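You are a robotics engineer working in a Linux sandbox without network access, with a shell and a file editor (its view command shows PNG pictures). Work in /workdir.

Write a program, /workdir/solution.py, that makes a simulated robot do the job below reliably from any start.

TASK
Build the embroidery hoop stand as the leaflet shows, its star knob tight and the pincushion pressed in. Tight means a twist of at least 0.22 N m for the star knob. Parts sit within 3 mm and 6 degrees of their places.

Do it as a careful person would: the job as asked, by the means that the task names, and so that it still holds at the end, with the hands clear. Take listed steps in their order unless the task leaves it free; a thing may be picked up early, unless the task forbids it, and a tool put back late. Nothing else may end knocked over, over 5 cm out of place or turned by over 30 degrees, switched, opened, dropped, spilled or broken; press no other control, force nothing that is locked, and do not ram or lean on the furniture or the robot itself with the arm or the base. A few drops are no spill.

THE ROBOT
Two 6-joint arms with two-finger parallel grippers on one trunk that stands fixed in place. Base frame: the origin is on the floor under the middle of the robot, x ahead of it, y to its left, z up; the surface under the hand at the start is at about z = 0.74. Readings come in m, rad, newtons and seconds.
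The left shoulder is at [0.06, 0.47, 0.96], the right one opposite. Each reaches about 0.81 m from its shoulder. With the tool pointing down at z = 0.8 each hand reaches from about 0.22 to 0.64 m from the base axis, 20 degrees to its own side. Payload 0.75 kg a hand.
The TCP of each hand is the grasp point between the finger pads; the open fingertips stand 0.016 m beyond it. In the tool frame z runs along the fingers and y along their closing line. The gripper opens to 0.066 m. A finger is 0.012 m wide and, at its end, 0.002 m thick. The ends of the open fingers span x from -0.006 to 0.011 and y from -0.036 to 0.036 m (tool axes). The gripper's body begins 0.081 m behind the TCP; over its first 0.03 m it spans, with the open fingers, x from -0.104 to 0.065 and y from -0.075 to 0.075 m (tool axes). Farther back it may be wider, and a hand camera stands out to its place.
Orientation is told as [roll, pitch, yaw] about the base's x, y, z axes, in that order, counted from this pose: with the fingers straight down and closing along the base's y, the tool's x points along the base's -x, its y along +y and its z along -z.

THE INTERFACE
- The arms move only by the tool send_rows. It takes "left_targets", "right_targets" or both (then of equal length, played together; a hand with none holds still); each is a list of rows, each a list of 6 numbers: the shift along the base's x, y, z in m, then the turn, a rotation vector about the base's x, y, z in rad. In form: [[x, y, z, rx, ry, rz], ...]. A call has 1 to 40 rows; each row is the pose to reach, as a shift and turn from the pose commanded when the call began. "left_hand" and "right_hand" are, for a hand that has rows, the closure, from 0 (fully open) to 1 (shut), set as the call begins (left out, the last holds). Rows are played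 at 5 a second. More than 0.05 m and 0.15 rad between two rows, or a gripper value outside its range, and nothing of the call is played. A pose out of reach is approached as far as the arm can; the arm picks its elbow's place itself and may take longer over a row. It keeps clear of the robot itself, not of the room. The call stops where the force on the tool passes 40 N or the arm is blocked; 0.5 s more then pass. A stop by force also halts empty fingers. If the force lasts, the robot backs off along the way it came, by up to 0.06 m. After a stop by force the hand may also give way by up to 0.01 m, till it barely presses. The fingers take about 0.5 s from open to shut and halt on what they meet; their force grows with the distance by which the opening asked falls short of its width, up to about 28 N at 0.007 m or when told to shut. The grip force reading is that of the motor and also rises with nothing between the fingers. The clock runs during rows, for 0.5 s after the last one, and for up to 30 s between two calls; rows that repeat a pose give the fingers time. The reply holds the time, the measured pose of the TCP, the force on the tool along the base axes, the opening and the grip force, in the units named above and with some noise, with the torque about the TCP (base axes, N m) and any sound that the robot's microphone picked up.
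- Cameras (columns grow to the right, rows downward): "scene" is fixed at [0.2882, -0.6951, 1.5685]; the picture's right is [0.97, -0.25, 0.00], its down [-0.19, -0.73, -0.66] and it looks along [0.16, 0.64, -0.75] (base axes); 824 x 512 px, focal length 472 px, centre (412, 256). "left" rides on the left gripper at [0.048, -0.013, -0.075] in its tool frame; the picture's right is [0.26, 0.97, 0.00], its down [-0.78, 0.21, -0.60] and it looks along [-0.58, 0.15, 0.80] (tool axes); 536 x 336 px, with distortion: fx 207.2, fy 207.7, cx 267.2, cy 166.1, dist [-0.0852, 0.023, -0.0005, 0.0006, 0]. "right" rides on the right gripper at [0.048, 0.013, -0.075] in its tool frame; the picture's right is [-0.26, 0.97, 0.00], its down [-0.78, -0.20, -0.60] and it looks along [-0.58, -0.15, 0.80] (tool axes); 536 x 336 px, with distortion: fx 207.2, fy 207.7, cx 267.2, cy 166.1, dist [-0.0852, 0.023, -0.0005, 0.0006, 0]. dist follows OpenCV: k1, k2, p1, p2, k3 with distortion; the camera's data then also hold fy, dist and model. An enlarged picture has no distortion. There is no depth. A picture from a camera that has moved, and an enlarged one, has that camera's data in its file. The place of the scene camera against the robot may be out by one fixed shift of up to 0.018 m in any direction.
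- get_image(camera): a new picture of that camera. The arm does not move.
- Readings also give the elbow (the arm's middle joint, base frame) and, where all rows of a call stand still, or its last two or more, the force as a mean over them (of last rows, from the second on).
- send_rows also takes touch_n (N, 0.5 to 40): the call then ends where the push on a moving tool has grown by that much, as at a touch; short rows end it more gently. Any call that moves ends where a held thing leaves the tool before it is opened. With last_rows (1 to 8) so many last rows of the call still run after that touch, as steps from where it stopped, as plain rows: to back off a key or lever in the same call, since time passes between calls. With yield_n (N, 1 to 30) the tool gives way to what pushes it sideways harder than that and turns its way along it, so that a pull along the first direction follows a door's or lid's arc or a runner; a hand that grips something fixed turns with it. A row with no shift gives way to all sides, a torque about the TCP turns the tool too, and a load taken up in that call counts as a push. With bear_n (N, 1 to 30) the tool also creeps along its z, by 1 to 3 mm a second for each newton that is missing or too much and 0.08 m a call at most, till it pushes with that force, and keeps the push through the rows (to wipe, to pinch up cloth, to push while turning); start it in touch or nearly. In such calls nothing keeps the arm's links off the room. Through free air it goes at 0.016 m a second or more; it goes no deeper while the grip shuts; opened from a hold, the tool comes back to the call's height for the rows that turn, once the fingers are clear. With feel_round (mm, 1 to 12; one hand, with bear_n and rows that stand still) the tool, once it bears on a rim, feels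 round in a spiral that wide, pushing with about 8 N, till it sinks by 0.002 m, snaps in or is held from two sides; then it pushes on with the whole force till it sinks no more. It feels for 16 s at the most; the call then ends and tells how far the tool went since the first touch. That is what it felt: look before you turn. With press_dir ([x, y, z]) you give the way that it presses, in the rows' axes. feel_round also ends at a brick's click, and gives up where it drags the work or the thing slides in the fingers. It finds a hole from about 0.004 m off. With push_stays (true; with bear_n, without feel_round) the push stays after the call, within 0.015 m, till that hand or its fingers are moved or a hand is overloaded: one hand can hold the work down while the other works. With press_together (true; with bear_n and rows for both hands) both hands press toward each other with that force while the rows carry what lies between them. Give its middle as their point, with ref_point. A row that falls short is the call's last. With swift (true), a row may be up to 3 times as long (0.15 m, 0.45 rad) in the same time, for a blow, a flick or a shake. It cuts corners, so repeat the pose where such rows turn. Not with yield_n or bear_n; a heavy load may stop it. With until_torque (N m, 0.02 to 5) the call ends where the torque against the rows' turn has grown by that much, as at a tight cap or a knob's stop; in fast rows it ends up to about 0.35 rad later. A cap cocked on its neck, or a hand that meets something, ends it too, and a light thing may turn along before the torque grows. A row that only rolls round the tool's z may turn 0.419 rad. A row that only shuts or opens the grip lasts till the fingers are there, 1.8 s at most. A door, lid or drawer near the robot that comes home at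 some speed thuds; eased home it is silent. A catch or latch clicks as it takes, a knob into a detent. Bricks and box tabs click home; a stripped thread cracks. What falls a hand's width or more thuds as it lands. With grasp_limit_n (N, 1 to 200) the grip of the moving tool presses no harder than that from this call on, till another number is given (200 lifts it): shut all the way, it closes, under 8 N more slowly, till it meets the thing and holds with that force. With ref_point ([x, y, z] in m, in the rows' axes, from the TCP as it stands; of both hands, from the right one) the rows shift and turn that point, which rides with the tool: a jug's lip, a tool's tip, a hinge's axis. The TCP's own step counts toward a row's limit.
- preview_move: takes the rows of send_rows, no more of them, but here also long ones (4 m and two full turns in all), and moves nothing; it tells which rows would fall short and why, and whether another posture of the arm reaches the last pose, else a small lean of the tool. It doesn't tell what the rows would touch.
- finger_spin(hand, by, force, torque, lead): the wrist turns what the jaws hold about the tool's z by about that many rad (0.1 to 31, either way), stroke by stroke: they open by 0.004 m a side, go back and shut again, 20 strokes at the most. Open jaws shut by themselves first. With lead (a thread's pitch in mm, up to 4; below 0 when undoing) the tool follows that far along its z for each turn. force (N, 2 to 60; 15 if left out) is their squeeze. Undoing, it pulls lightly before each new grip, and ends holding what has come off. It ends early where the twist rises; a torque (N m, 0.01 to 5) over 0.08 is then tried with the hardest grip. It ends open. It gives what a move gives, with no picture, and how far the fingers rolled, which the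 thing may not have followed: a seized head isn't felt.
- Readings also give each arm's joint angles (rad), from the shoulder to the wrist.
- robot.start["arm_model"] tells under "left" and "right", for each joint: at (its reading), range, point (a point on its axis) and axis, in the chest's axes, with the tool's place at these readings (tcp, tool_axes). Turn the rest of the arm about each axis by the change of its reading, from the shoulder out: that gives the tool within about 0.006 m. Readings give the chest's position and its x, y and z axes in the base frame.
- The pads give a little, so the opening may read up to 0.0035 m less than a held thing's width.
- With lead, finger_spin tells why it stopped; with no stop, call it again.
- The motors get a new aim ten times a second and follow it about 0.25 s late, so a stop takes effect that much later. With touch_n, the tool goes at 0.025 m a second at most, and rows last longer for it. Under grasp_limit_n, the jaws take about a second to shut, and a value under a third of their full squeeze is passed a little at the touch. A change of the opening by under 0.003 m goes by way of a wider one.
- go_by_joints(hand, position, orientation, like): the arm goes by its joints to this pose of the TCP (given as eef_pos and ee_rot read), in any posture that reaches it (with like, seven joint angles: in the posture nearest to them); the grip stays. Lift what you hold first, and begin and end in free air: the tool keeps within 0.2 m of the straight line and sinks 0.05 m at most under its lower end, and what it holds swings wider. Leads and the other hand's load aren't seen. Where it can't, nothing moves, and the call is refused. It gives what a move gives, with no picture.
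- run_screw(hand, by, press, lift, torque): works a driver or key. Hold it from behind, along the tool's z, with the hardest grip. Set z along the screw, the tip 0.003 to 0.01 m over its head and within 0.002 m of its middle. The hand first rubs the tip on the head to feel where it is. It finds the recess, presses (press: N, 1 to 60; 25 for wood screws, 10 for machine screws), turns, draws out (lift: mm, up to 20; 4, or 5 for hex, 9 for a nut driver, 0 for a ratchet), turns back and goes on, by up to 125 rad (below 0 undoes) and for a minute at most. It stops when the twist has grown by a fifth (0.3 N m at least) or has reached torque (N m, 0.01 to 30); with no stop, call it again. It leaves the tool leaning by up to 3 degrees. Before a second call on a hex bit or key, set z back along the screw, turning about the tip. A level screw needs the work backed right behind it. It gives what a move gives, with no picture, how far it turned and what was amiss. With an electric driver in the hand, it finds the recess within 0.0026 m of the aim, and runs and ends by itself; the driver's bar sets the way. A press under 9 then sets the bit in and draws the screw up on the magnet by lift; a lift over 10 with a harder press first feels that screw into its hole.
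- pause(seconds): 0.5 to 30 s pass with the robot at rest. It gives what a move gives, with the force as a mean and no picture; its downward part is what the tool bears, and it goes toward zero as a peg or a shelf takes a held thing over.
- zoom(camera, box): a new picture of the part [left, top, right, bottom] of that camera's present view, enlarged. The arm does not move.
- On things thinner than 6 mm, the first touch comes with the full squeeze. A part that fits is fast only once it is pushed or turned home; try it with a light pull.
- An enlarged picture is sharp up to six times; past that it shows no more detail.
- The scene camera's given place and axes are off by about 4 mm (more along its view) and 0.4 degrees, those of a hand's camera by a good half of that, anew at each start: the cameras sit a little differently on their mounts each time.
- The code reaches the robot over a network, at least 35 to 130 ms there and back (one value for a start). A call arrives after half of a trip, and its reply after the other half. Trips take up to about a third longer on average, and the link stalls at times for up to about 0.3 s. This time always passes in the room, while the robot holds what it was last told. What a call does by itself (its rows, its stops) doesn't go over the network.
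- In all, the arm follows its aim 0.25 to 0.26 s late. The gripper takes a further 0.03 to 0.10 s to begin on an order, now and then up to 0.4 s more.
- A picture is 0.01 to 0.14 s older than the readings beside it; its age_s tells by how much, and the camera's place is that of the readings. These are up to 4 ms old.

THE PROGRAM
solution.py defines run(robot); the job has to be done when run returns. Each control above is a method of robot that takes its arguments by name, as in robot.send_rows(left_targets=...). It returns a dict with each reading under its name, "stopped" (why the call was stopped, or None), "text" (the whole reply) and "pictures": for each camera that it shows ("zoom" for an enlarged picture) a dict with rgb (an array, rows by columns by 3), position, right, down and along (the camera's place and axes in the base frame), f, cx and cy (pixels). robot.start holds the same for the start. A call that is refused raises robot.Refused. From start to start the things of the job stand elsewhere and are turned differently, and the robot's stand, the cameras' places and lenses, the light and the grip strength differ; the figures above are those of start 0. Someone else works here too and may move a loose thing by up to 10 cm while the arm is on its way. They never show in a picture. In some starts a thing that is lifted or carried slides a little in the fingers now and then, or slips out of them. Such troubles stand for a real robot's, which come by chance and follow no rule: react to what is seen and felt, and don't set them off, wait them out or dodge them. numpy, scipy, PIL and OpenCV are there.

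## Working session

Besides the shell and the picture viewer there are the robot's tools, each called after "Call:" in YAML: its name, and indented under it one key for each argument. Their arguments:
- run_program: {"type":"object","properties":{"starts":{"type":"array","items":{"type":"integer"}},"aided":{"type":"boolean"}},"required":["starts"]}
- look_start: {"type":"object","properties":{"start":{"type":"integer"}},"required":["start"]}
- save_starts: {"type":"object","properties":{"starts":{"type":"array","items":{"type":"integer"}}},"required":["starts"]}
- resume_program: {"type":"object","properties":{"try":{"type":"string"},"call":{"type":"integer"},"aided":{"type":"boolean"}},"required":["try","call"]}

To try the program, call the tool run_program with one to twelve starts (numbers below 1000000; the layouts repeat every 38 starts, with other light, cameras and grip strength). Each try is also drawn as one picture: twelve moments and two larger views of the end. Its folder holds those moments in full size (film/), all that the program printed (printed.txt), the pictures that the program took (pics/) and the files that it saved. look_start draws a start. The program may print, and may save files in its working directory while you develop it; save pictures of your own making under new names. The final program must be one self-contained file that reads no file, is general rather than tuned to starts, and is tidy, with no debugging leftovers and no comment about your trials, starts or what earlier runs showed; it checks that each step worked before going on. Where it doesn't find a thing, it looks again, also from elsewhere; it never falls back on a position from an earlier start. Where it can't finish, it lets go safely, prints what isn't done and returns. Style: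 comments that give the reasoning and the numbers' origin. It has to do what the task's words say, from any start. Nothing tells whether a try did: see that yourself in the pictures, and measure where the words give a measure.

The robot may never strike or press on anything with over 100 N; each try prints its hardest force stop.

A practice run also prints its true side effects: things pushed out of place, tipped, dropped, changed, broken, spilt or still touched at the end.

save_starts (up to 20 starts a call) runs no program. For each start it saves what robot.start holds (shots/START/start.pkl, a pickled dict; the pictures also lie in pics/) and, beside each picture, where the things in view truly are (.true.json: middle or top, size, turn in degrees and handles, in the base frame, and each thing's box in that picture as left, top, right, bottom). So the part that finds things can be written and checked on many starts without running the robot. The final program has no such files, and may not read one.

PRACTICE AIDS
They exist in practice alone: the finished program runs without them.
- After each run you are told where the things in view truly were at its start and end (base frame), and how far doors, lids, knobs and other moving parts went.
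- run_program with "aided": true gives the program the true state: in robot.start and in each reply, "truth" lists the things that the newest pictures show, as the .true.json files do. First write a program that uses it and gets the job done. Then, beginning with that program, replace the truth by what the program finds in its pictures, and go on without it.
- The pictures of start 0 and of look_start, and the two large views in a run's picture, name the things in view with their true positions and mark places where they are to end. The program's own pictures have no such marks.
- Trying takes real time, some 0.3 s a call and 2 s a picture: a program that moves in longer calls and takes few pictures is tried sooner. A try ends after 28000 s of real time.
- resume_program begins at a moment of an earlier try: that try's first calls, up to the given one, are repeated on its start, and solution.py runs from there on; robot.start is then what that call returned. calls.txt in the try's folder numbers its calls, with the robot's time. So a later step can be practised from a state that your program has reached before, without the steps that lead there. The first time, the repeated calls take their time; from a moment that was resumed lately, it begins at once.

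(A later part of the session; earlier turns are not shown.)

```bash
cd /workdir && cat src/e_hand.py src/f_cell.py src/g_find.py
```

```text
# ---------------------------------------------------------------- one arm

class Trouble(Exception):
    """A step did not go as meant; the text says how."""


OPEN = 0.066
DOWN = np.diag([-1.0, 1, -1])  # the tool's axes at a reading of no turn
SIGHT = unit(np.array([-0.3, 0, 1]))  # a hand camera's line of sight just clear of the fingertips, in tool axes
UPPER_ARM, FOREARM, WRIST = 0.30585, 0.3, 0.1997  # from arm_model
REACH = 0.594  # shoulder to wrist, leaving the elbow 0.4 rad of bend
# Joints here are: waist, lean of the upper arm, bend of the elbow, and the wrist's
# roll, pitch and roll. The limits are arm_model's, less room for corrections; the
# pitch keeps clear of zero, where the two rolls would fall in line.
LOWEST = np.array([-2.0, -1.0, 0.39, -2.6, 0.25, -2.95])
HIGHEST = np.array([2.0, 1.38, 2.6, 2.6, 2.12, 2.95])
# A joint hangs this far beyond its aim under the arm's weight, and trails it by
# the band when moving, from friction (rad, from slow ramps each way).
SAG = np.array([0, 22, 13, 0, 1, 0]) * 1e-3
BAND = np.array([6.3, 14.5, 13, 3, 3, 5]) * 1e-3


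def tool_pose(at, bearing, tilt=0.0):
    """The fingers down, then swung by tilt towards the bearing, with the camera on the near side."""
    return pose(turn(EZ * bearing) @ turn(-EY * tilt) @ DOWN, at)


class Hand(Body):
    """An arm with its gripper and camera. Its pose is the best guess of where the tool truly is."""

    def __init__(self, robot, side):
        super().__init__(side, PALM, margin=3 * MM)
        self.robot = robot
        start = robot.start
        self.shoulder = np.add(start["chest position"], start["arm_model"][side]["point"][1])
        self.fingers = [(k, Body("finger", shape, parent=self, margin=(0.7 + i) * MM))
                        for k, shapes in FINGER_PIECES.items() for i, shape in enumerate(shapes)]
        self.tips = [body for k, body in self.fingers if body.shape is FINGER_PIECES[k][0]]
        self.held = None
        self.errors, self.doubt = np.zeros(22), np.eye(22)  # see effects()
        self.drift = np.zeros(6)  # what the last look showed beyond those errors
        self.trim, self.band, self.way = np.zeros(6), BAND.copy(), np.zeros(6)
        self.command = None
        self.note(start)
        self.told_mount = inverse(self.read) @ camera_pose(start["pictures"][side])
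        self.camera = Body(side, local=self.told_mount, parent=self)

    @property
    def pieces(self):
        return [self] + [body for _, body in self.fingers]

    # Kinematics.

    def joints(self, T):
        """The joint angles for one tool pose or a stack of them, elbow up."""
        wrist = T[..., :3, 3] - WRIST * T[..., :3, 2] - self.shoulder
        waist = np.arctan2(wrist[..., 1], wrist[..., 0])
        bend = np.arccos(np.clip((length(wrist) ** 2 - UPPER_ARM ** 2 - FOREARM ** 2)
                                 / (2 * UPPER_ARM * FOREARM), -1, 1))
        lean = np.arctan2(length(wrist[..., :2]), wrist[..., 2]) \
            - np.arctan2(FOREARM * np.sin(bend), UPPER_ARM + FOREARM * np.cos(bend))
        forearm = Rotation.from_euler("ZY", np.stack([waist, lean + bend], -1)).as_matrix()
        M = forearm.swapaxes(-1, -2) @ T[..., :3, :3]
        return np.stack([waist, lean, bend, np.arctan2(M[..., 1, 2], M[..., 0, 2]),
                         np.arccos(np.clip(M[..., 2, 2], -1, 1)), np.arctan2(M[..., 2, 1], -M[..., 2, 0])], -1)

    def links(self, q):
        """The places of shoulder, elbow and wrist."""
        elbow = self.shoulder + UPPER_ARM * (np.sin(q[1]) * heading(q[0]) + np.cos(q[1]) * EZ)
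        return self.shoulder, elbow, elbow + FOREARM * (np.sin(q[1] + q[2]) * heading(q[0]) + np.cos(q[1] + q[2]) * EZ)

    def tool(self, q):
        R = turn(EZ * q[0]) @ turn(EY * (q[1] + q[2])) @ turn(EZ * q[3]) @ turn(EY * q[4]) @ turn(EZ * q[5])
        return pose(R, self.links(q)[2] + WRIST * R[:, 2])

    def jacobian(self, q):
        T = self.tool(q)
        return np.array([twist_between(T, self.tool(q + 1e-5 * step)) for step in np.eye(6)]).T * 1e5

    def strain(self, T):
        """A cost that grows towards the joints' limits and is infinite beyond them."""
        q = self.joints(T)
        room = np.minimum(q - LOWEST, HIGHEST - q)
        cost = np.maximum(1 - room / [0.3, 0.1, 0.45, 0.6, 0.3, 0.2], 0) ** 2 @ [1, 1, 2, 1, 1, 2]
        return np.where(room.min(-1) > 0, cost, np.inf)

    def raised(self, T, by):
        """Tool poses lifted by so much, and drawn in as far as the reach demands."""
        T = T.copy()
        T[..., 2, 3] += by
        wrist = T[..., :3, 3] - WRIST * T[..., :3, 2] - self.shoulder
        excess = length(wrist[..., :2]) - np.sqrt(REACH ** 2 - wrist[..., 2] ** 2)
        T[..., :2, 3] -= unit(wrist[..., :2]) * np.maximum(excess, 0)[..., None]
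        return T

    def viewing(self, target, bearing, tilt, distance):
        """The tool pose whose camera has the target in plain sight at this distance."""
        R = tool_pose(0, bearing, tilt)[:3, :3]
        return pose(R, target - R @ (self.camera.local[:3, 3] + distance * SIGHT))

    # From the readings to the true pose.

    def effects(self, read):
        """How 22 errors of a typical size each would move the true tool from this reading.

        They are the joints' zeros, the stand's place and lean, the tool's seat on
        the wrist, and the give of the joints under the weight that each bears.
        """
        q = self.joints(read)
        J, R, lever = self.jacobian(q), read[:3, :3], read[:3, 3] - self.shoulder
        lean = np.array([np.r_[np.cross(axis, lever), axis] for axis in (EX, EY)]).T
        loads = np.r_[np.sin([q[1], q[1] + q[2], q[1] + q[2]]), np.cross(EZ, R[:, 2]) @ J[3:, 3:5]]
        return np.hstack([J * 2 * DEG, np.eye(6, 3) * 8 * MM, lean * 0.5 * DEG,
                          np.kron(np.eye(2), R) * spread(5, 1), J[:, [1, 1, 2, 3, 4]] * loads * DEG])

    def learn(self, read, seen, covariance):
        """One Kalman step on those errors; what they leave unexplained is about 0.7 mm and 0.2 degrees."""
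        A = self.effects(read)
        gain = self.doubt @ A.T @ np.linalg.inv(A @ self.doubt @ A.T + covariance + np.diag(spread(0.7, 0.2) ** 2))
        self.errors = self.errors + gain @ (twist_between(read, seen) - A @ self.errors)
        self.doubt = self.doubt - gain @ A @ self.doubt

    def uncertainty(self):
        A = self.effects(self.read)
        return np.sqrt(np.diag(A @ self.doubt @ A.T) + spread(1.2, 0.35) ** 2)

    def place_at(self, read):
        self.read = read
        self.expected = nudged(read, self.effects(read) @ self.errors)
        self.local = nudged(self.expected, self.drift)

    def believe(self):
        """Keep the pose that a fit has just given this hand."""
        self.drift = twist_between(self.expected, self.local)

    def reading_for(self, T):
        read = T = nudged(T, -self.drift)
        for _ in range(3):
            read = nudged(T, -self.effects(read) @ self.errors)
        return read

    def note(self, reply):
        self.reply = reply
        self.width = float(np.clip(reply[self.name + "_gripper_width"], 0, OPEN))
        for k, finger in self.fingers:
            finger.local = pose(at=EY * k * self.width / 2)
        axes = Rotation.from_euler("xyz", reply[self.name + "_ee_rot"]).as_matrix() @ DOWN
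        self.place_at(pose(axes, reply[self.name + "_eef_pos"]))

    # Moving.

    def anchor(self):
        """Rows count from the commanded pose, which is not told: command a known one, right here."""
        self.command = self.tool(self.joints(self.read) - SAG)
        self.way[:] = self.trim[:] = 0
        try:
            self.note(self.robot.go_by_joints(
                hand=self.name, position=self.command[:3, 3].tolist(), like=self.reply[self.name + "_joint angles"],
                orientation=Rotation.from_matrix(self.command[:3, :3] @ DOWN).as_euler("xyz").tolist()))
        except self.robot.Refused:
            pass  # the guess is a few millimetres out, which the trim takes up

    def send(self, commands, **options):
        rows, last = [], self.command
        for T in commands:
            twist = twist_between(last, T)
            n = int(max(length(twist[:3]) / 0.048, length(twist[3:]) / 0.145)) + 1
            rows += [nudged(last, twist * (i + 1) / n) for i in range(n)]
            last = T
        for i in range(0, len(rows), 40):
            batch = rows[i:i + 40]
            targets = {self.name + "_targets": [twist_between(self.command, T).tolist() for T in batch]}
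            self.note(self.robot.send_rows(**targets, **options))
            self.command = batch[-1]
            if self.reply["stopped"]:
                self.command = None
                raise Trouble(f"the {self.name} arm stopped: {self.reply['stopped']}")

    def follow(self, path, free=True, **options):
        """Take the joints along the path of readings, aiming beyond it by sag and friction.

        After a move in free air, what is left over tunes those two allowances.
        """
        if self.command is None:
            self.anchor()
        commands, last = [], self.joints(self.read)
        for q in list(path) + [path[-1]]:
            self.way = np.clip(self.way + (q - last) / 1e-3, -1, 1)
            commands.append(self.tool(q - SAG + self.trim + self.band * self.way))
            last = q
        self.send(commands, **options)
        if free:
            short = np.clip(last - self.joints(self.read), -0.02, 0.02)
            self.trim += 0.4 * short
            self.band = np.clip(self.band + 0.08 * short * self.way, 0.5 * BAND, 2 * BAND)

    def line(self, T, step=15 * MM, **options):
        """Move straight to T, by step a row at most."""
        twist = twist_between(self.read, self.reading_for(T))
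        n = int(max(length(twist[:3]), 0.15 * length(twist[3:])) / step) + 1
        path = self.joints(np.array([nudged(self.read, twist * (i + 1) / n) for i in range(n)]))
        if path[-1, 2] < 0.1 or np.abs(path[:, 5]).max() > 3.04:
            raise Trouble(f"the {self.name} arm does not reach there")
        self.follow(path, **options)

    def rise(self, by, **options):
        top = self.raised(self.read, by)
        self.line(shifted(self.T, top[:3, 3] - self.read[:3, 3]), **options)

    def set_jaws(self, width):
        if self.command is None:
            self.anchor()
        self.send([self.command] * 3, **{self.name + "_hand": float(np.clip(1 - width / OPEN, 0, 1))})


# ---------------------------------------------------------------- two arms among things

@functools.lru_cache(None)
def gripper_skin(width):
    """Points all over the gripper (opening in mm), each with the clearance that it needs."""
    inside = grid(*[np.arange(a + 3 * MM, b, 14 * MM) for a, b in zip(PALM.low, PALM.high)])
    depth = -PALM.distance(inside)
    points = np.vstack([shape.points + EY * k * width / 2 * MM for k in (1, -1) for shape in FINGER_PIECES[k]]
                       + [PALM.points, inside[(depth > 0) & (depth < 14 * MM)]])
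    size = np.select([points[:, 2:] > 0, points[:, 2:] > -40 * MM], [3 * MM, 7 * MM], 14 * MM)
    points = points[np.unique(np.c_[(points / size).round(), size], axis=0, return_index=True)[1]]
    z, x0, x1, _, y = FINGER[0]
    points = np.vstack([points, grid([x0, x1], [-width / 2 - y, width / 2 + y], [z]) * MM])
    return np.c_[points, np.interp(points[:, 2] / MM, [-80, -15, 14], [8, 2, 0.5]) * MM]


# Balls of about 45 mm radius that cover the gripper, for keeping the arms apart.
GRIPPER_BALLS = np.array([(0, 25, -15), (0, -25, -15), (10, 50, -85), (10, -50, -85), (35, 0, -85),
                          (-70, 0, -110), (0, 0, -140)]) * MM


class Cell:
    """The two hands, the fixed camera and the things whose places are known."""

    def __init__(self, robot):
        self.robot = robot
        self.hands = [Hand(robot, "left"), Hand(robot, "right")]
        self.scene = Body("scene", local=camera_pose(robot.start["pictures"]["scene"]))
        self.things, self.no_go = [], []

    def other(self, hand):
        return self.hands[hand is self.hands[0]]

    @property
    def blockers(self):
        return self.things + self.hands[0].pieces + self.hands[1].pieces

    def snap(self, camera, points=None):
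        """An enlarged picture that frames the points, or the camera's whole view."""
        lens = self.robot.start["pictures"][camera.name]
        size = np.array(lens["rgb"].shape[1::-1])
        middle, half = size / 2, size / 2
        if points is not None:
            Q = carry(inverse(camera.T), points)
            xy = Q[:, :2] / np.maximum(Q[:, 2:], 5 * MM)
            r2 = np.minimum((xy ** 2).sum(1, keepdims=True), 3)
            k1, k2 = lens.get("dist", (0, 0))[:2]
            uv = np.clip(lens["f"] * xy * (1 + k1 * r2 + k2 * r2 ** 2) + [lens["cx"], lens["cy"]], 0, size)
            half = size / 2 * np.clip(1.15 * (np.ptp(uv, axis=0) / size).max(), 1 / 6, 1)
            middle = np.clip((uv.min(0) + uv.max(0)) / 2, half, size - half)
        box = [int(round(v)) for v in (*(middle - half), *(middle + half))]
        picture = self.robot.zoom(camera=camera.name, box=box)["pictures"]["zoom"]
        if camera.parent:
            camera.parent.place_at(camera_pose(picture) @ inverse(camera.parent.told_mount))
        return View(picture, camera)

    def standing(self, *but):
        """The things that no hand holds."""
        return [body for body in self.things if not set(body.chain()) & {*but, *self.hands}]

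    def skin(self, hand):
        skin = gripper_skin(round(hand.width / MM))
        if hand.held is None:
            return skin
        load = carry(hand.held.local, hand.held.shape.points[::2])
        return np.vstack([skin, np.c_[load, np.zeros(len(load))]])

    def clearance(self, tools, skin, bodies):
        """For each of a stack of tool poses, the room to spare round the skin (20 mm at most)."""
        P = (skin[:, :3] @ tools[:, :3, :3].swapaxes(1, 2) + tools[:, None, :3, 3]).reshape(-1, 3)
        x, y, z = P.T.copy()
        room, least, most = z - TABLE_Z, P.min(0), P.max(0)
        for body in bodies + self.no_go:
            points = body.points
            low, high = points.min(0) - 25 * MM, points.max(0) + 25 * MM
            if (low < most).all() and (high > least).all():
                near = np.flatnonzero((z < high[2]) & (x > low[0]) & (x < high[0]) & (y > low[1]) & (y < high[1]))
                room[near] = np.minimum(room[near], body.distance(P[near]))
        return np.minimum((room.reshape(len(tools), -1) - skin[:, 3]).min(1), 20 * MM)

    def balls(self, hand, T):
        shoulder, elbow, wrist = hand.links(hand.joints(T))
        balls = [np.linspace(shoulder, elbow, 7), np.linspace(elbow, wrist, 7), carry(T, GRIPPER_BALLS)]
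        if hand.held:
            shape = hand.held.shape
            core = shape.centre + (shape.points[::12] - shape.centre) * max(1 - 35 * MM / shape.radius, 0)
            balls.append(carry(T @ hand.held.local, core))
        return np.vstack(balls)

    def arms_apart(self, hand, T, other_T=None):
        other = self.other(hand)
        theirs = self.balls(other, other.T if other_T is None else other_T)
        return length(self.balls(hand, T)[:, None] - theirs).min() - 90 * MM

    def route(self, hand, T):
        """Readings that lead up, across above the tallest thing, and down to T."""
        skin = self.skin(hand)[:, :3]
        ceiling = max([TABLE_Z + 0.1] + [body.points[:, 2].max() for body in self.standing()]) + 25 * MM

        def climb(read):
            lack = max(ceiling - (skin @ read[2, :3]).min() - read[2, 3], 0)
            return [hand.raised(read, lift) for lift in np.linspace(0, lack, int(np.ceil(lack / 0.03)) + 1)]

        up, down = climb(hand.read), climb(hand.reading_for(T))[::-1]
        a, b = hand.joints(up[-1]), hand.joints(down[0])
        # Rows may shift 0.05 m and turn 0.15 rad; the joints' shares can add up.
        n = int(max(np.abs(b - a)[:3].max() / 0.075, length(turn_of(hand.tool(a)[:3, :3].T
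                @ hand.tool(a + (b - a) / 10)[:3, :3])) * 10 / 0.125)) + 1
        return up[1:] + [climb(hand.tool(q))[-1] for q in np.linspace(a, b, n + 1)[1:-1]] + down

    def travel(self, hand, T):
        route = self.route(hand, T)
        apart = [self.arms_apart(hand, read) for read in route]
        if min(apart) < min(20 * MM, self.arms_apart(hand, hand.read) - 5 * MM):
            self.retire(self.other(hand))
        self.fly(hand, route)

    def fly(self, hand, route):
        hand.drift = np.zeros(6)
        hand.follow(hand.joints(np.array(route + route[-1:])), free=False)  # the last row twice, to settle

    def retire(self, hand):
        """Draw the hand back towards its own shoulder, out of the other's way."""
        q = hand.joints(hand.read)
        waist = np.clip(q[0], -0.7, 0.7)
        T = tool_pose(hand.shoulder + 0.24 * heading(waist) + 0.03 * EZ, waist - np.clip(q[5], -1, 1), 0.2)
        self.fly(hand, self.route(hand, T))

    def unblock_scene(self, hand, points):
        """Fold the arm up where it hides the fewest of the points from the fixed camera."""
        eye, out = self.scene.T[:3, 3], np.sign(hand.shoulder[1])
        sights = unit(points - eye)

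        def cost(T):
            aside = length(np.cross((self.balls(hand, T) - eye)[:, None], sights)).min(0)
            return (aside < 55 * MM).mean() + 0.01 * abs(hand.joints(T)[0])

        self.travel(hand, min((hand.tool(np.array([out * waist, lean, 1.55 - lean, 0, 1.4, 0]))
                               for waist in (0, 0.6, 1.2, 1.8) for lean in (-0.5, -0.2, 0.05)), key=cost))


# ---------------------------------------------------------------- finding things

# Views of the work area for each hand: x, y towards its own side, bearing towards the
# middle, tilt, distance. They work every joint, so that the arm's errors can be told apart.
SURVEY = [(0.50, 0.25, 0, -5, 0.36), (0.48, 0.22, -110, -20, 0.29), (0.55, 0.30, -40, 15, 0.32),
          (0.38, 0.36, 0, -10, 0.30), (0.36, 0.10, 20, -10, 0.30), (0.52, 0.04, 40, 20, 0.33),
          (0.58, 0.18, 80, 10, 0.31), (0.50, 0.32, 120, -15, 0.29)]


class Finder(Cell):

    def survey(self, hand):
        """Learn where the hand's camera sits, and how the arm's readings err, from known things."""
        side, marks = np.sign(hand.shoulder[1]), self.standing()
        views, reads = [], []
        for x, y, bearing, tilt, distance in SURVEY:
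            self.travel(hand, hand.viewing(np.array([x, side * y, TABLE_Z]), -side * bearing * DEG, tilt * DEG, distance))
            views.append(self.snap(hand.camera))
            reads.append(hand.read)
        search(views[:3], hand.tips, hand.camera, spread(2.5, 0.2), hand.pieces, (2, 1, 0.5))
        fit = Fit(views, hand.tips, {hand.camera: spread(2.5, 0.1)}, hand.pieces, (1.5, 0.8, 0.5), {hand.camera: hand.told_mount})
        #D log('mount', twist_between(hand.told_mount, hand.camera.local) / spread(1, 1), np.array(fit.support(*hand.tips)))
        for view, read in zip(views, reads):
            hand.place_at(read)
            doubt = hand.uncertainty()
            search([view], marks, hand, doubt, self.blockers, (12, 6, 6, 3, 3, 1.5))
            fit = Fit([view], marks, {hand: spread(10, 2)}, self.blockers)
            #D log('survey', np.array(fit.support(*marks)), twist_between(hand.expected, hand.T) / spread(1, 1), doubt / spread(1, 1))
            if fit.support(*marks)[0] > 0.5:
                hand.learn(read, hand.T, fit.covariance(hand))
        hand.place_at(reads[-1])
```

```bash
cd /workdir && cat src/h_plan.py src/i_work.py dev/devlib.py dev/e7.py dev/common.py dev/mont.py dev/top.py
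```

```text
# ---------------------------------------------------------------- choosing hands and grips

class Grip:
    """A way to hold a part: hold is the tool's pose in the part's frame."""

    def __init__(self, at, bearing, width, tilt, cost=0.0):
        """at (mm) is where the fingers pinch and how low their tips go."""
        R = tool_pose(0, bearing * DEG, tilt * DEG)[:3, :3]
        z, x0, x1, _, _ = FINGER[0]
        lowest = min(R[2] @ (x0, 0, z), R[2] @ (x1, 0, z))
        self.hold = pose(R, (at - np.r_[R[:2] @ ((x0 + x1) / 2, 0, z - 3), lowest]) * MM)
        self.width = width * MM
        self.opening = min(self.width + 20 * MM, OPEN)
        self.cost = cost + (tilt / 25) ** 2  # leaning fingers bear on less of the part


def grips(sites, tilts=range(-80, 81, 10)):
    return [Grip(np.array(at), bearing, width, tilt) for at, bearing, width in sites for tilt in tilts]


def rim_sites(radius, angles, height, width):
    return [(radius * heading(a * DEG) + height * EZ, a + side, width) for a in angles for side in (90, -90)]


ARM_SITES = [((27, 0, 2), 0, 32), ((27, 0, 2), 180, 32)]  # beside the notch, where the arm is whole
GRIPS = {
    "base": grips([((*POST, 45), a, 18 if a % 180 else 12) for a in range(0, 360, 90)]),
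    "spool": grips([((0, 0, 18), 0, 25)]),
    "pincushion": grips([((0, 0, 13), 0, 40)]),
    "column": grips([((0, 0, 15), 0, 40.6)]),
    "dark arm": grips(ARM_SITES),
    "pale arm": grips(ARM_SITES),
    "washer": grips([((0, 0, 1.2), 0, 27.2)]),
    "knob": grips([((0, 0, 7), 0, 36)]),
    "leg": grips([((0, 0, 45), 0, 14)]),
    "inner hoop": grips(rim_sites(72.5, (25, 45, 65), 5, 7), range(-40, 41, 10)),
    "outer hoop": grips(rim_sites(79.8, range(-60, 241, 15), 6, 6.3), range(-40, 41, 10)),
}
# How many turns about its axis leave a part as it was; 24 stands for round.
FOLDS = {"base": 1, "dark arm": 2, "pale arm": 2, "inner hoop": 4, "outer hoop": 1}
REGRIP_COST = 5.0  # as much as leaning the fingers by 55 degrees


def alike(part, T):
    """The poses that cannot be told from T."""
    n = FOLDS.get(part.name, 24)
    return np.array([T @ upright(0, 2 * np.pi * k / n) for k in range(n)])


def nearest_alike(part, T, near):
    step = 2 * np.pi / FOLDS.get(part.name, 1e6)
    M = T[:3, :3].T @ near[:3, :3]
    return T @ upright(0, step * round(np.arctan2(M[1, 0] - M[0, 1], M[0, 0] + M[1, 1]) / step))


def way_out(tools):
    """The direction nearest to upward in which open fingers slide off a part."""
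    closing = tools[..., :3, 1]
    return unit(EZ - closing * closing[..., 2:])


class Planner(Finder):

    def rate(self, hand, tools, width, obstacles):
        """The cost of going to each of the tool poses with the jaws this far open, and away again."""
        cost = hand.strain(tools) + np.where(np.abs(tools[:, 2, 1]) < 0.8, 0, np.inf)
        skin = gripper_skin(round(width / MM))
        for lift in (0, 0.02, 0.05, 0.09):
            live = np.flatnonzero(cost < np.inf)
            if not len(live):
                break
            above = tools[live].copy()
            above[:, :3, 3] += way_out(above) * min(lift, 0.05)
            if lift == 0.02:
                cost[live] += hand.strain(above)
            room = self.clearance(hand.raised(above, max(lift - 0.05, 0)), skin, obstacles)
            cost[live] += np.where(room > 0, 0.5 * np.exp(-np.abs(room) / (4 * MM)), np.inf)
        return cost

    def options(self, part, T, headroom=0.0):
        """For each hand and grip, the cost and the best tool pose with the part at T.

        The tool must also be able to stand headroom straight above that.
        """
        kit = GRIPS[part.name]
        tools = alike(part, T)[None] @ np.array([grip.hold for grip in kit])[:, None]
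        flat = tools.reshape(-1, 4, 4)
        above = flat.copy()
        above[:, 2, 3] += headroom
        cost = np.array([self.rate(hand, flat, kit[-1].opening, self.standing(part)) + hand.strain(above)
                         for hand in self.hands]).reshape(2, len(kit), -1)
        return cost.min(2), tools[np.arange(len(kit)), cost.argmin(2)]

    def best_carry(self, part, source, target):
        """(cost, hand, grip, tool pose to pick, tool pose to put) between two sets of options."""
        kit = GRIPS[part.name]
        cost = source[0] + target[0] + [grip.cost for grip in kit]
        h, g = np.unravel_index(cost.argmin(), cost.shape)
        return cost[h, g], self.hands[h], kit[g], source[1][h, g], target[1][h, g]


# ---------------------------------------------------------------- the work

# Where each part belongs on the base (mm), and the heights above that seat at
# which it meets something that it has to slip over or into.
SEATS = {"spool": (*PIN, 21.5), "pincushion": (*SOCKET, 11.5), "column": (*POST, 21.5), "dark arm": (*POST, 57.5),
         "washer": (*POST, 71.5), "knob": (*POST, 77.5)}
GATES = {"spool": (30,), "pincushion": (10,), "column": (68, 49), "dark arm": (32, 13), "pale arm": (25, 14, 7),
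         "washer": (18,), "knob": (12,), "leg": (11,), "inner hoop": (10,), "outer hoop": (14,)}


class Builder(Planner):

    def seat(self, part):
        """The pose in which the part belongs, going by what it rests on."""
        if part.name in SEATS:
            return self.base.T @ pose(at=np.array(SEATS[part.name]) * MM)
        if part.name == "pale arm":
            dark = self.named["dark arm"]
            return upright((dark.T[:3, 3] + self.seat(dark)[:3, 3]) / 2, yaw_of(dark.T) + np.pi / 2)
        if part.name == "leg":
            arm, side = self.hole_for[part]
            return upright(carry(arm.T, np.array([side * LEG_CIRCLE, 0, 3]) * MM))
        if part.name == "inner hoop":
            tops = np.array([carry(leg.T, EZ * 92 * MM) for leg in self.legs])
            spokes = (tops - tops.mean(0)) @ [1, 1j, 0]
            return upright(tops.mean(0) - EZ * 10 * MM, np.angle((spokes ** 4).sum()) / 4)
        return upright(carry(self.named["inner hoop"].T, EZ * 3 * MM), yaw_of(self.base.T))

    def offset(self, part):
        """The twist from the part's seat to where it is."""
        return twist_between(nearest_alike(part, self.seat(part), part.T), part.T)

    def glance(self, hand, part, first=False):
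        """Look at a loose part with the hand that is about to take it."""
        view = self.snap(hand.camera, part.centre + (part.points - part.centre) * (1 + 0.012 / part.shape.radius))
        doubt = spread(2, 0.5, 3, 0.3) if tilt_of(part.T) < 3 * DEG else spread(2, 4)
        if first:
            search([view], [part], part, doubt * 1.5, self.blockers)
        fit = Fit([view], [part], {hand: hand.uncertainty(), part: doubt}, self.blockers, (2.5, 1.2, 0.6))
        hand.believe()
        #D show(fit, [view], 'glance ' + part.name); log('   glance', part.name, np.array(fit.support(part)), 'drift', hand.drift / spread(1, 1), 'tilt %.1f' % (tilt_of(part.T) / DEG))
        if fit.support(part)[0] < 0.35:
            raise Trouble(f"the {part.name} is not where it was")

    def pick(self, hand, part, grip, tool):
        hold = inverse(part.T) @ tool
        out = way_out(tool)
        if hand.width < OPEN - 2 * MM:
            hand.set_jaws(OPEN)
        clear = (part.points @ out).max() - carry(tool, EZ * 16 * MM) @ out + 12 * MM
        self.travel(hand, hand.raised(shifted(tool, out * clear), 15 * MM))
        self.glance(hand, part, first=True)
        hand.set_jaws(grip.opening)
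        hand.line(hand.raised(shifted(part.T @ hold, out * (clear - 5 * MM)), 0))
        self.glance(hand, part)
        hand.line(shifted(part.T @ hold, out * 3 * MM), 6 * MM)
        for _ in range(4):
            hand.line(part.T @ hold, 3 * MM)
            miss = twist_between(hand.T, part.T @ hold)
            #D log('   at grip', miss / spread(1, 1))
            if length(miss[:2]) < 1.2 * MM and abs(miss[2]) < 0.8 * MM:
                break
        hand.set_jaws(0)
        #D log('   gripped %.1f of %.1f' % (hand.width / MM, grip.width / MM), hand.reply[hand.name + '_gripper_force'])
        if not -4.5 * MM < hand.width - grip.width < 3 * MM:
            raise Trouble(f"the jaws shut to {hand.width / MM:.0f} mm on the {part.name}")
        hand.held = part
        part.attach(hand)
        part.local = shifted(part.local, (inverse(hold) - part.local)[1, 3] * EY)  # the jaws centre it

    def spot(self, hand, points):
        """Bring the other hand's camera to where it sees the points from the side."""
        spotter, middle = self.other(hand), points.mean(0)
        towards = np.arctan2(*(middle - spotter.shoulder)[1::-1])
        tools = [spotter.viewing(middle, towards + aside * DEG, tilt * DEG, distance)
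                 for aside in range(-60, 61, 20) for tilt in (23, 38, 51) for distance in (0.2, 0.26, 0.32)]
        if unit(carry(inverse(spotter.T), middle) - spotter.camera.local[:3, 3]) @ SIGHT > 0.9:
            tools.append(spotter.T)
        tools = np.array(tools)
        eyes = (tools @ spotter.camera.local)[:, :3, 3]
        ways = unit(eyes - middle)
        cost = spotter.strain(tools) + 3 * length(eyes - middle) + ways[:, 2] \
            + (ways @ unit(hand.camera.T[:3, 3] - middle)) ** 2 + 0.3 * (length(eyes - spotter.camera.T[:3, 3]) > MM)
        cost[self.clearance(tools, gripper_skin(66), self.standing()) < 15 * MM] = np.inf
        best, least = None, np.inf
        for i in np.argsort(cost):
            if cost[i] < least and self.arms_apart(spotter, tools[i]) > 20 * MM:
                hidden = hidden_from(eyes[i], points, self.standing() + hand.pieces).mean()
                if cost[i] + 2 * hidden < least:
                    best, least = tools[i], cost[i] + 2 * hidden
        #D log('   spot', least, best is not None and (best @ spotter.camera.local)[:3, 3] - middle)
        if best is None:
            raise Trouble("there is no place to watch from")
        if length(twist_between(best, spotter.T)) > 1e-6:
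            if spotter.width < OPEN - 2 * MM:
                spotter.set_jaws(OPEN)
            if min(self.arms_apart(spotter, read) for read in self.route(spotter, best)) < 10 * MM:
                self.retire(spotter)
            self.fly(spotter, self.route(spotter, best))

    def joint_points(self, part):
        """Points round the lower end of the part and round what it is about to meet."""
        points = part.points[part.shape.points[:, 2] < 25 * MM]
        return np.vstack([points + 10 * MM * EZ, points - self.offset(part)[:3] * [1, 1, 0] - 25 * MM * EZ])

    def watch(self, part, first=False):
        """Find the part against the stand, with both hands' cameras."""
        built = [self.base] + [body for body in self.things if self.base in body.chain()[1:]]
        close = self.joint_points(part)
        wide = [self.snap(hand.camera, np.vstack([self.base.points, part.points])) for hand in self.hands]
        views = wide + [self.snap(hand.camera, close) for hand in self.hands]
        free = {hand: hand.uncertainty() if first else spread(0.6, 0.15) for hand in self.hands}
        free[self.base] = lying(2, 1)
        if first:
            Fit(wide, built, free, self.blockers, (5, 2.5, 1.2))
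        free |= {body: spread(0.3, 0.3, 0.7, 0.2) for body in built[1:]} | {part: spread(1.5, 3)}
        seen = built + [part] * (part not in built)
        fit = Fit(views, seen, free, self.blockers, (2.5, 1.2, 0.6))
        for hand in self.hands:
            hand.believe()
        #D show(fit, views, 'watch ' + part.name); log('   watch', part.name, 'off', self.offset(part) / spread(1, 1), 'sup', np.array([fit.support(b, view=v)[0] for b in (part, self.base) for v in views]))
        if fit.support(*built)[0] < 0.35:
            raise Trouble("the base is not where it was")
        return self.offset(part)

    def lower(self, hand, height, step=3 * MM, **options):
        """Move the held part to this height straight above its seat."""
        part = hand.held
        goal = shifted(nearest_alike(part, self.seat(part), part.T), height * EZ)
        hand.line(goal @ inverse(part.local), step, **options)
        #D log('   lower %.1f' % (height / MM), self.offset(part) / spread(1, 1), 'F', hand.reply[hand.name + '_wrist_force'], 'w %.1f' % (hand.width / MM), 't', hand.reply['time_s'])
        return self.offset(part)

    def hover(self, hand, height, within):
        """Come down to this height until the readings put the part over its seat."""
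        for _ in range(5):
            if self.offset(hand.held)[2] < height + 2 * MM:
                self.lower(hand, height + 3 * MM, free=False)
            if length(self.lower(hand, height)[:2]) < within:
                break
            within *= 1.2

    def insert(self, hand, part, tool):
        gates = np.array(GATES[part.name]) * MM
        self.travel(hand, hand.raised(tool, gates[0] + 15 * MM))
        self.spot(hand, self.joint_points(part))
        self.watch(part, first=True)
        self.lower(hand, gates[0] + 6 * MM, 5 * MM)
        for gate in gates[len(gates) > 1:]:
            for attempt in range(6):
                self.hover(hand, gate + 1.5 * MM, 0.5 * MM)
                if length(self.watch(part)[:2]) > 0.7 * MM:
                    continue
                self.lower(hand, gate - 5 * MM, 2 * MM, free=False)
                if self.watch(part)[2] < gate - 2.5 * MM:
                    break
            else:
                raise Trouble(f"the {part.name} does not go on")
        self.lower(hand, -2 * MM, free=False)
        self.watch(part)

    def release(self, hand, parent=None):
        part, hand.held = hand.held, None
        part.attach(parent)
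        hand.set_jaws(hand.width + 12 * MM)
        hand.rise(part.points[:, 2].max() - carry(hand.T, EZ * 16 * MM)[2] + 15 * MM, step=8 * MM)


import pickle, time, traceback
np.set_printoptions(precision=2, suppress=True, linewidth=200)
LOG=open('log.txt','a')
def log(*a): print(*a,file=LOG,flush=True)
NSHOW=[0]
def show(fit,views,label):
    ims=[]
    for view in views:
        m=(255*(view.rgb/255.)**.7).astype('uint8')
        for t in fit.traces:
            if t.view is not view: continue
            P,gap,cr=t.match(0.6); uv=view.project(P)[0]; k=max(1,int(1/max(np.median(t.share)*1.5,.1)))
            for (u,v),c in list(zip(uv,cr))[::k]: cv2.circle(m,(int((u-.5)*16),int((v-.5)*16)),10,(0,255,0) if c>.4 else (0,120,255),-1,cv2.LINE_AA,4)
        if view.camera.T[2,1]>0: m=m[::-1,::-1]
        ims.append(cv2.resize(m,(536,332)))
    if len(ims)>2: ims+=[0*ims[0]]*(len(ims)%2); m=np.vstack([np.hstack(ims[i:i+2]) for i in range(0,len(ims),2)])
    else: m=np.hstack(ims)
    NSHOW[0]+=1; cv2.imwrite('v%03d.jpg'%NSHOW[0],m[...,::-1],[cv2.IMWRITE_JPEG_QUALITY,92]); print('v%d'%NSHOW[0],end='',file=LOG)
KIND={'hoop stand base':'base','round column':'column','dark cross arm':'dark arm','pale cross arm':'pale arm','thick washer':'washer','rose cotton spool':'spool','lugged inner hoop':'inner hoop','dark outer hoop':'outer hoop','hoop leg':'leg','star knob':'knob','pincushion':'pincushion','hoop parts board':'board','leg parts board':'board'}
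def true_body(t):
    T=upright([t['centre'][0],t['centre'][1],t['foot_top_z'][0]],t['yaw']*DEG)
    if t['name']=='dark outer hoop': T=T@upright([0,-5.5*MM,0],np.pi)
    return Body(KIND[t['name']],SHAPES[KIND[t['name']]],T)
def setup(robot):
    c=Builder(robot)
    area=grid(np.linspace(.25,.72,8),np.linspace(-.55,.55,14),[.76])
    for h in c.hands: c.unblock_scene(h,area)
    c.things=[true_body(t) for t in robot.get_image(camera='scene')['truth'] if t['name'] in KIND]
    c.named={b.name:b for b in c.things}; c.base=c.named['base']; c.legs=[b for b in c.things if b.name=='leg']; c.hole_for={}
    for h in c.hands: c.survey(h); c.retire(h)
    return c
def run(robot):
    c=setup(robot)
    for name in ('column','spool','pincushion','dark arm','pale arm','washer'):
        part=c.named[name]; t=time.time()
        cost,hand,grip,a,b=c.best_carry(part,c.options(part,part.T),c.options(part,c.seat(part),GATES[name][0]*MM+.01))
        log('==',name,cost,hand.name,'tilt',tilt_of(grip.hold@pose(DOWN))/DEG,hand.joints(a),hand.joints(b),time.time()-t,time.strftime('%T'))
        try:
            c.pick(hand,part,grip,a); hand.rise(.04,step=.008); c.insert(hand,part,b); c.release(hand,c.base); c.watch(part)
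        except Trouble as e:
            log('TROUBLE',e); break
import pickle,sys,time,inspect,glob,os
for f in sorted(glob.glob('/workdir/src/*.py')): exec(compile(open(f).read(),f,'exec'))
from mont import mont; from draw import draw
np.set_printoptions(precision=2,suppress=True,linewidth=200)
KIND={'hoop stand base':'base','round column':'column','dark cross arm':'dark arm','pale cross arm':'pale arm','thick washer':'washer','rose cotton spool':'spool','lugged inner hoop':'inner hoop','dark outer hoop':'outer hoop','hoop leg':'leg','star knob':'knob','pincushion':'pincushion','hoop parts board':'board','leg parts board':'board'}
def true_body(t):
    T=upright([t['centre'][0],t['centre'][1],t['foot_top_z'][0]],t['yaw']*DEG)
    if t['name']=='dark outer hoop': T=T@upright([0,-5.5*MM,0],np.pi)
    return Body(KIND[t['name']],SHAPES[KIND[t['name']]],T)
import numpy as np
from PIL import Image
def mont(ims,fn,cols=3,scale=1):
    w=max(i.shape[1] for i in ims); h=max(i.shape[0] for i in ims)
    W=Image.new('RGB',(w*min(cols,len(ims)),h*((len(ims)+cols-1)//cols)))
    for i,m in enumerate(ims): W.paste(Image.fromarray(np.ascontiguousarray(m)),((i%cols)*w,(i//cols)*h))
    if scale!=1: W=W.resize((int(W.width*scale),int(W.height*scale)),Image.LANCZOS)
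    W.save('/workdir/pics/'+fn)
from common import *
import json
def truth(s):
    d={}
    out=[]
    for cam in ('scene','left','right'):
        for t in json.load(open(f'/workdir/shots/{s}/pics/000_{cam}.true.json'))['things']:
            k=(t['name'],tuple(t['centre']))
            if k not in d: d[k]=t; out.append(t)
    return out
if __name__=='__main__':
  ims=[]
  for s in range(20):
    m=np.full((250,400,3),255,'uint8'); k=350
    px=lambda P:np.c_[200-np.array(P)[...,1].ravel()*k, 250-(np.array(P)[...,0].ravel()-.15)*k].astype(np.int32)
    for y in (.47,-.47):
        cv2.circle(m,tuple(int(v) for v in px([.06,y])[0]),int(.59*k),(150,150,255),1,cv2.LINE_AA)
    tr=truth(s)
    for t in sorted(tr,key=lambda t:-t['size'][0]):
        T=upright(t['centre'],t['yaw']*DEG); a,b=np.array(t['size'][:2])/2
        kind=KIND.get(t['name'],'other')
        col={'board':(0,160,0),'base':(200,130,0),'dark arm':(80,40,0),'pale arm':(220,180,90),'column':(90,50,20),'washer':(200,200,0),'spool':(255,100,180),'knob':(0,0,0),'pincushion':(255,0,0),'leg':(200,130,0),'inner hoop':(220,180,90),'outer hoop':(80,40,0)}.get(kind,(120,120,120))
        if kind in('board','base','dark arm','pale arm','other'): cv2.polylines(m,[px(carry(T,[[a,b,0],[-a,b,0],[-a,-b,0],[a,-b,0]]))],True,col,1,cv2.LINE_AA)
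        else: cv2.circle(m,tuple(int(v) for v in px(t['centre'])[0]),int(a*k),col,1 if 'hoop' in kind else -1,cv2.LINE_AA)
        if kind=='base':
            for p,c in ((POST,(0,0,255)),(PIN,(255,100,180)),(SOCKET,(255,0,0))): cv2.drawMarker(m,tuple(int(v) for v in px(carry(T,np.r_[p,0]*MM))[0]),c,0,7)
            P=carry(T,np.r_[POST,0]*MM); print(s,'post',P[:2],'yaw',t['yaw'],'dL %.2f dR %.2f'%(length(P[:2]-[.06,.47]),length(P[:2]-[.06,-.47])),len(tr))
        if t['tilt']>3: cv2.putText(m,str(t['tilt']),tuple(int(v) for v in px(t['centre'])[0]+[6,0]),0,.35,(0,0,255),1,cv2.LINE_AA)
    cv2.putText(m,str(s),(5,18),0,.6,(0,0,0),1,cv2.LINE_AA); m[0]=m[:,0]=0; ims.append(m)
  mont(ims,'a.png',4)
```

View /workdir/start0/pics/000_scene.png

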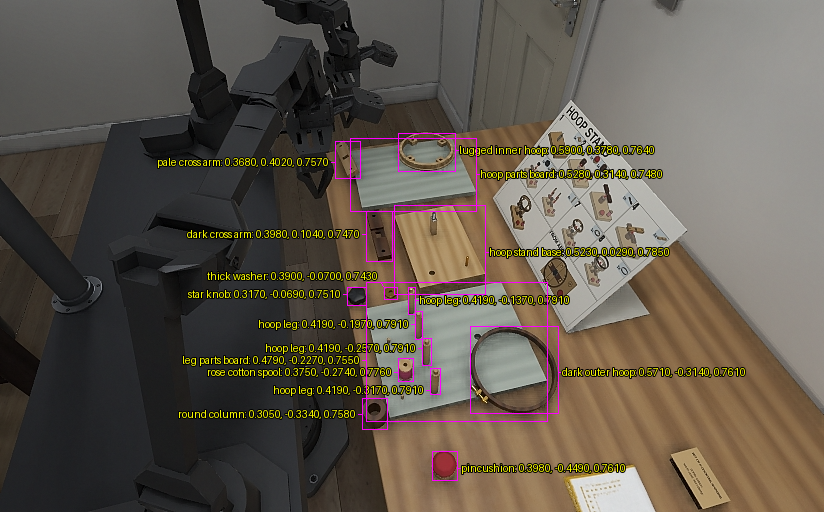

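```bash
cd /workdir && cat dev/e6.py dev/cal1.py dev/draw.py && ls runs runs/013_start18 | head -60 && ls runs/013_start18/pics | head -8 && ls runs/013_start18/pics | wc -l && python -c "
from PIL import Image; import glob,collections
print(collections.Counter(Image.open(f).size for f in glob.glob('runs/012_start13/pics/*.png')))" && du -sh runs && df -h /workdir | tail -1
```

```text
SURVEY=[(0.50,0.28,1.0,0,0),(0.33,0.42,0.97,0,0),(0.33,0.22,0.97,0,0),(0.32,0.04,0.95,20,0),(0.48,0.08,0.97,40,30),(0.58,0.22,0.95,80,25),(0.55,0.42,0.95,110,0),
        (0.38,0.40,0.93,-60,10),(0.45,0.20,0.95,-90,0),(0.55,0.30,0.95,-130,-25)]
def run(robot):
    c=Cell(robot); out=dict(start=robot.start,pics=[]); zoom=robot.zoom
    class R:
        def __getattr__(s,k): return getattr(robot,k)
        def zoom(s,**k):
            r=zoom(**k); out['pics'].append(dict(cam=k['camera'],pic=r['pictures']['zoom'],truth=r.get('truth'),tag=tag)); return r
    c.robot=R()
    area=grid(np.linspace(.25,.72,8),np.linspace(-.55,.55,14),[.76])
    for h in c.hands: c.unblock_scene(h,area); log(h.name,h.joints(h.read),h.reply['time_s'])
    out['truth0']=robot.get_image(camera='scene')['truth']
    tag='tile'
    for y in (-.42,-.14,.14,.42):
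        for x in (.36,.6): c.snap(c.scene,grid([x-.13,x+.13],[y-.15,y+.15],[.74,.78]))
    for h in c.hands:
        k=np.sign(h.shoulder[1]); tag='survey'
        for x,y,z,b,t in SURVEY:
            T=tool_pose([x,k*y,z],-k*b*DEG,t*DEG); c.travel(h,T); log(h.name,h.reply['time_s'],h.strain(T),twist_between(T,h.read)/spread(1,1)); r=h.read; c.snap(h.camera); log('     ',twist_between(r,h.read)/spread(1,1))
        c.unblock_scene(h,area)
    out['truth1']=robot.get_image(camera='scene')['truth']
    if c.scene.T[1,3]>0:
        h=c.hands[1]; tag='grip'; p=np.array([.40,-.2,.98]); d=unit(c.scene.T[:3,3]-p)
        for ax in (0,1):
            z=unit(-EZ+d*d[2]); R_=np.column_stack([np.cross(d,z),d,z]) if ax==0 else np.column_stack([-d,np.cross(z,-d),z])
            T=pose(R_,p+.1*z); log(h.strain(T),h.joints(T))
            if h.strain(T)<99: c.travel(h,T); c.snap(c.scene,carry(h.T,c.skin(h)[:,:3])); out['pics'][-1]['T']=h.read
    pickle.dump(out,open('d.pkl','wb'))
import pickle,sys,time,inspect
for f in ['../src/a_geom.py','../src/b_shape.py','../src/d_vision.py','models.py']: exec(open(f).read())
from mont import mont; from draw import draw
np.set_printoptions(precision=2,suppress=True,linewidth=200)
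tr,o=pickle.load(open('../runs/005_start18/d.pkl','rb'))
obs=[(x['name'],x['zoom'],tr[x['name']],'h') for i,x in enumerate(o) if i not in (18,19)]
for s in (18,13): obs+=[(x['name'],x['zoom'],x['truth'],'s%d'%s) for x in pickle.load(open(f'../runs/006_start{s}/d.pkl','rb')) if x['name']!='grip' and x['truth']['tilt']==0]
def slide(view,body,rng):
    t=Trace(view,body,[]); t.look(1*MM); lev=1; gx,gy=view.slopes(lev)
    a=(gx*gx-gy*gy).sum(2); b=2*(gx*gy).sum(2); e=(gx*gx+gy*gy).sum(2)+.04**2
    F=cv2.GaussianBlur(np.dstack([a/e,b/e]),(0,0),1.); n=t.normal; w=np.c_[n[:,0]**2-n[:,1]**2,2*n[:,0]*n[:,1]]*t.share[:,None]
    R=rng*MM*np.median(t.scale)/2; g=grid(*[np.arange(-R,R,1.5)]*2)
    sc=(sample(F,t.uv[None]/2+g[:,None])*w).sum((1,2)); d=g[sc.argmax()]*2/np.median(t.scale)
    body.local=shifted(body.local,view.camera.T[:3,:2]@d)
ims=[]
for name in sys.argv[1:]:
    full=[n for n in M if M[n].__name__==name][0]; fn=M[full]
    par={k:float(v.default) for k,v in inspect.signature(fn).parameters.items()}; p0=dict(par)
    items=[]
    sh=fn(**par)
    for n,z,t,kind in obs:
        if n!=full: continue
        v=View(z,Body('cam',local=camera_pose(z))); b=Body(n,sh,true_pose(t))
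        if len(Trace(v,b,[]).edges)<10: continue
        rng=np.random.default_rng(0); T0=b.local; best=(-1,)
        for k in range(40 if kind=='h' else 5):
            b.local=nudged(T0,rng.normal(size=6)*(spread(4,2.5) if kind=='h' else spread(4,0,.4)))
            if len(Trace(v,b,[]).edges)<10: continue
            slide(v,b,22 if kind!='h' else 15)
            F=Fit([v],[b],{b:spread(6,3,5) if kind=='h' else spread(8,.4,1)},reaches=(4,3,2,1)); best=max(best,(F.support(b)[0],k,b.local))
        b.local=best[2]; items.append((v,b,kind,b.local))
    for it in range(7):
        sh=fn(**par); K=list(par); H=np.eye(len(K))/2**2; g=np.array([p0[k]-par[k] for k in K])/2**2
        shs=[fn(**(par|{k:par[k]+1e-3})) for k in K]; fits=[]
        for v,b,kind,T0 in items:
            b.shape=sh
            F=Fit([v],[b],{b:spread(6,3,5) if kind=='h' else spread(8,.4,1)},reaches=(5,3,2) if it<2 else (2,1.2) if it<4 else (1,.6),priors={b:T0}); fits.append(F)
            t=F.traces[0]; J,gap,w=F._rows(t,.5); P=carry(b.T,t.edges[:,:3]); pull=t.pull(P)@b.T[:3,:3]
            from scipy.spatial import cKDTree
            D=[]
            for s2 in shs:
                A=np.vstack([s2.sharp[:,:3],s2.seams[:,:3]]); dd,ii=cKDTree(A).query(t.edges[:,:3]); d=(A[ii]-t.edges[:,:3])*(dd<2e-5)[:,None]
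                D.append((d*pull).sum(1)/1e-3)
            D=np.array(D).T; B=J.T@(D*w[:,None])
            H+=D.T@(D*w[:,None])-B.T@np.linalg.solve(F.information,B); g+=D.T@(gap*w)
        st=np.linalg.solve(H,g)
        for k,d in zip(K,st): par[k]+=np.clip(d,-1.5,1.5)
        if 'c' in par: par['c']=max(par['c'],.2)
    print(name,', '.join('%s=%.2f(%.2f)'%(k,par[k],s) for k,s in zip(K,np.sqrt(np.diag(np.linalg.inv(H))))),[round(float(F.support(i[1])[0]),2) for F,i in zip(fits,items)])
    ims+=[draw(i[0],F.traces,1.5 if i[2]=='h' else 1,True,300) for F,i in zip(fits,items)][:3]
mont(ims,'a.png',6)
import numpy as np, cv2
def draw(view,traces,k=1,crop=False,size=None):
    m=cv2.resize(view.rgb,None,fx=k,fy=k,interpolation=cv2.INTER_CUBIC); m=(255*(m/255.)**.7).astype('uint8'); al=[]
    for t in traces:
        if t.view is not view: continue
        P,gap,cr=t.match(0.6); uv=view.project(P)[0]; al.append(uv*k)
        for (u,v),c in zip(uv,cr): cv2.circle(m,(int((u*k-.5)*16),int((v*k-.5)*16)),14,(0,255,0) if c>.4 else (0,120,255),-1,cv2.LINE_AA,4)
    if crop and al:
        al=np.vstack(al); c=(al.min(0)+al.max(0))/2; h=(al.max(0)-al.min(0)).max()/2*1.15+10
        m=cv2.getRectSubPix(m,(int(2*h),int(2*h)),tuple(c))
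        if size: m=cv2.resize(m,(size,size),interpolation=cv2.INTER_AREA)
    if view.camera.T[2,1]>0: m=m[::-1,::-1]
    return m
runs:
001_start0
003_start0
004_start0
005_start18
006_start13
006_start18
007_start16
007_start2
008_start16
009_start16
010_start16
010_start2
011_start16
012_start13
013_start18
014_start18

runs/013_start18:
calls.txt
film
film.png
log.txt
pics
printed.txt
solution.py
v001.jpg
v002.jpg
v003.jpg
v004.jpg
v005.jpg
v006.jpg
v007.jpg
v008.jpg
v009.jpg
v010.jpg
v011.jpg
v012.jpg
v013.jpg
v014.jpg
v015.jpg
v016.jpg
v017.jpg
v018.jpg
v019.jpg
v020.jpg
v021.jpg
v022.jpg
v023.jpg
v024.jpg
v025.jpg
v026.jpg
v027.jpg
v028.jpg
v029.jpg
v030.jpg
v031.jpg
v032.jpg
v033.jpg
v034.jpg
000_left.json
000_left.png
000_right.json
000_right.png
000_scene.json
000_scene.png
007_scene.json
007_scene.png
272
Counter({(536, 332): 20, (824, 512): 13, (536, 336): 2})
517M	runs
/dev/vda        252G  2.0G   80G   3% /
```

```bash
cd /workdir && python - <<'E'
import json
d=json.load(open('shots/5/pics/000_scene.true.json'))
print(d.keys())
for t in d['things']: print(t)
E
tail -5 runs/013_start18/calls.txt | cut -c1-300; cat runs/013_start18/printed.txt | tail -5 | cut -c1-600
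```

```text
dict_keys(['time_s', 'things'])
{'name': 'hoop stand base', 'centre': [0.514, -0.017, 0.785], 'size': [0.23, 0.15, 0.091], 'yaw': -97.0, 'tilt': 0, 'foot_top_z': [0.74, 0.831], 'box': [406, 201, 494, 290]}
{'name': 'round column', 'centre': [0.376, -0.349, 0.774], 'size': [0.042, 0.04, 0.036], 'yaw': 35.0, 'tilt': 0, 'foot_top_z': [0.756, 0.792], 'box': [437, 368, 461, 398]}
{'name': 'dark cross arm', 'centre': [0.599, 0.194, 0.763], 'size': [0.152, 0.032, 0.014], 'yaw': 179.0, 'tilt': 0, 'foot_top_z': [0.756, 0.77], 'box': [441, 164, 472, 181]}
{'name': 'pale cross arm', 'centre': [0.333, 0.274, 0.756], 'size': [0.152, 0.032, 0.014], 'yaw': -88.0, 'tilt': 44, 'foot_top_z': [0.74, 0.772], 'box': [326, 162, 343, 187]}
{'name': 'thick washer', 'centre': [0.383, -0.471, 0.743], 'size': [0.028, 0.027, 0.006], 'yaw': -151.0, 'tilt': 0, 'foot_top_z': [0.74, 0.746], 'box': [472, 443, 489, 461]}
{'name': 'rose cotton spool', 'centre': [0.37, -0.147, 0.76], 'size': [0.027, 0.025, 0.04], 'yaw': -7.0, 'tilt': 0, 'foot_top_z': [0.74, 0.78], 'box': [401, 291, 414, 313]}
{'name': 'lugged inner hoop', 'centre': [0.612, 0.331, 0.762], 'size': [0.161, 0.161, 0.017], 'yaw': 81.0, 'tilt': 10, 'foot_top_z': [0.734, 0.79], 'box': [417, 131, 457, 163]}
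{'name': 'dark outer hoop', 'centre': [0.554, -0.299, 0.763], 'size': [0.166, 0.177, 0.014], 'yaw': -140.0, 'tilt': 0, 'foot_top_z': [0.756, 0.77], 'box': [476, 295, 567, 372]}
{'name': 'hoop leg', 'centre': [0.435, -0.205, 0.791], 'size': [0.014, 0.014, 0.092], 'yaw': -90.0, 'tilt': 0, 'foot_top_z': [0.745, 0.837], 'box': [443, 291, 452, 318]}
{'name': 'hoop leg', 'centre': [0.435, -0.265, 0.791], 'size': [0.014, 0.014, 0.092], 'yaw': -90.0, 'tilt': 0, 'foot_top_z': [0.745, 0.837], 'box': [455, 316, 465, 342]}
{'name': 'hoop leg', 'centre': [0.435, -0.325, 0.791], 'size': [0.014, 0.014, 0.092], 'yaw': -90.0, 'tilt': 0, 'foot_top_z': [0.745, 0.837], 'box': [468, 342, 479, 369]}
{'name': 'hoop leg', 'centre': [0.435, -0.385, 0.791], 'size': [0.014, 0.014, 0.092], 'yaw': -90.0, 'tilt': 0, 'foot_top_z': [0.745, 0.837], 'box': [482, 371, 494, 397]}
{'name': 'star knob', 'centre': [0.318, -0.423, 0.751], 'size': [0.038, 0.038, 0.022], 'yaw': 77.0, 'tilt': 0, 'foot_top_z': [0.74, 0.762], 'box': [423, 424, 446, 450]}
{'name': 'pincushion', 'centre': [0.55, -0.295, 0.768], 'size': [0.041, 0.041, 0.043], 'yaw': -90.0, 'tilt': 0, 'foot_top_z': [0.746, 0.789], 'box': [508, 319, 530, 341]}
{'name': 'leg parts board', 'centre': [0.495, -0.295, 0.755], 'size': [0.24, 0.3, 0.031], 'yaw': -90.0, 'tilt': 0, 'foot_top_z': [0.74, 0.771], 'box': [401, 275, 594, 429]}
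{'name': 'hoop parts board', 'centre': [0.494, 0.253, 0.748], 'size': [0.24, 0.3, 0.016], 'yaw': -88.0, 'tilt': 0, 'foot_top_z': [0.74, 0.756], 'box': [334, 142, 457, 223]}
320 339.9 s send_rows
321 340.0 s zoom
322 340.1 s zoom
323 340.1 s zoom
324 340.2 s zoom
```

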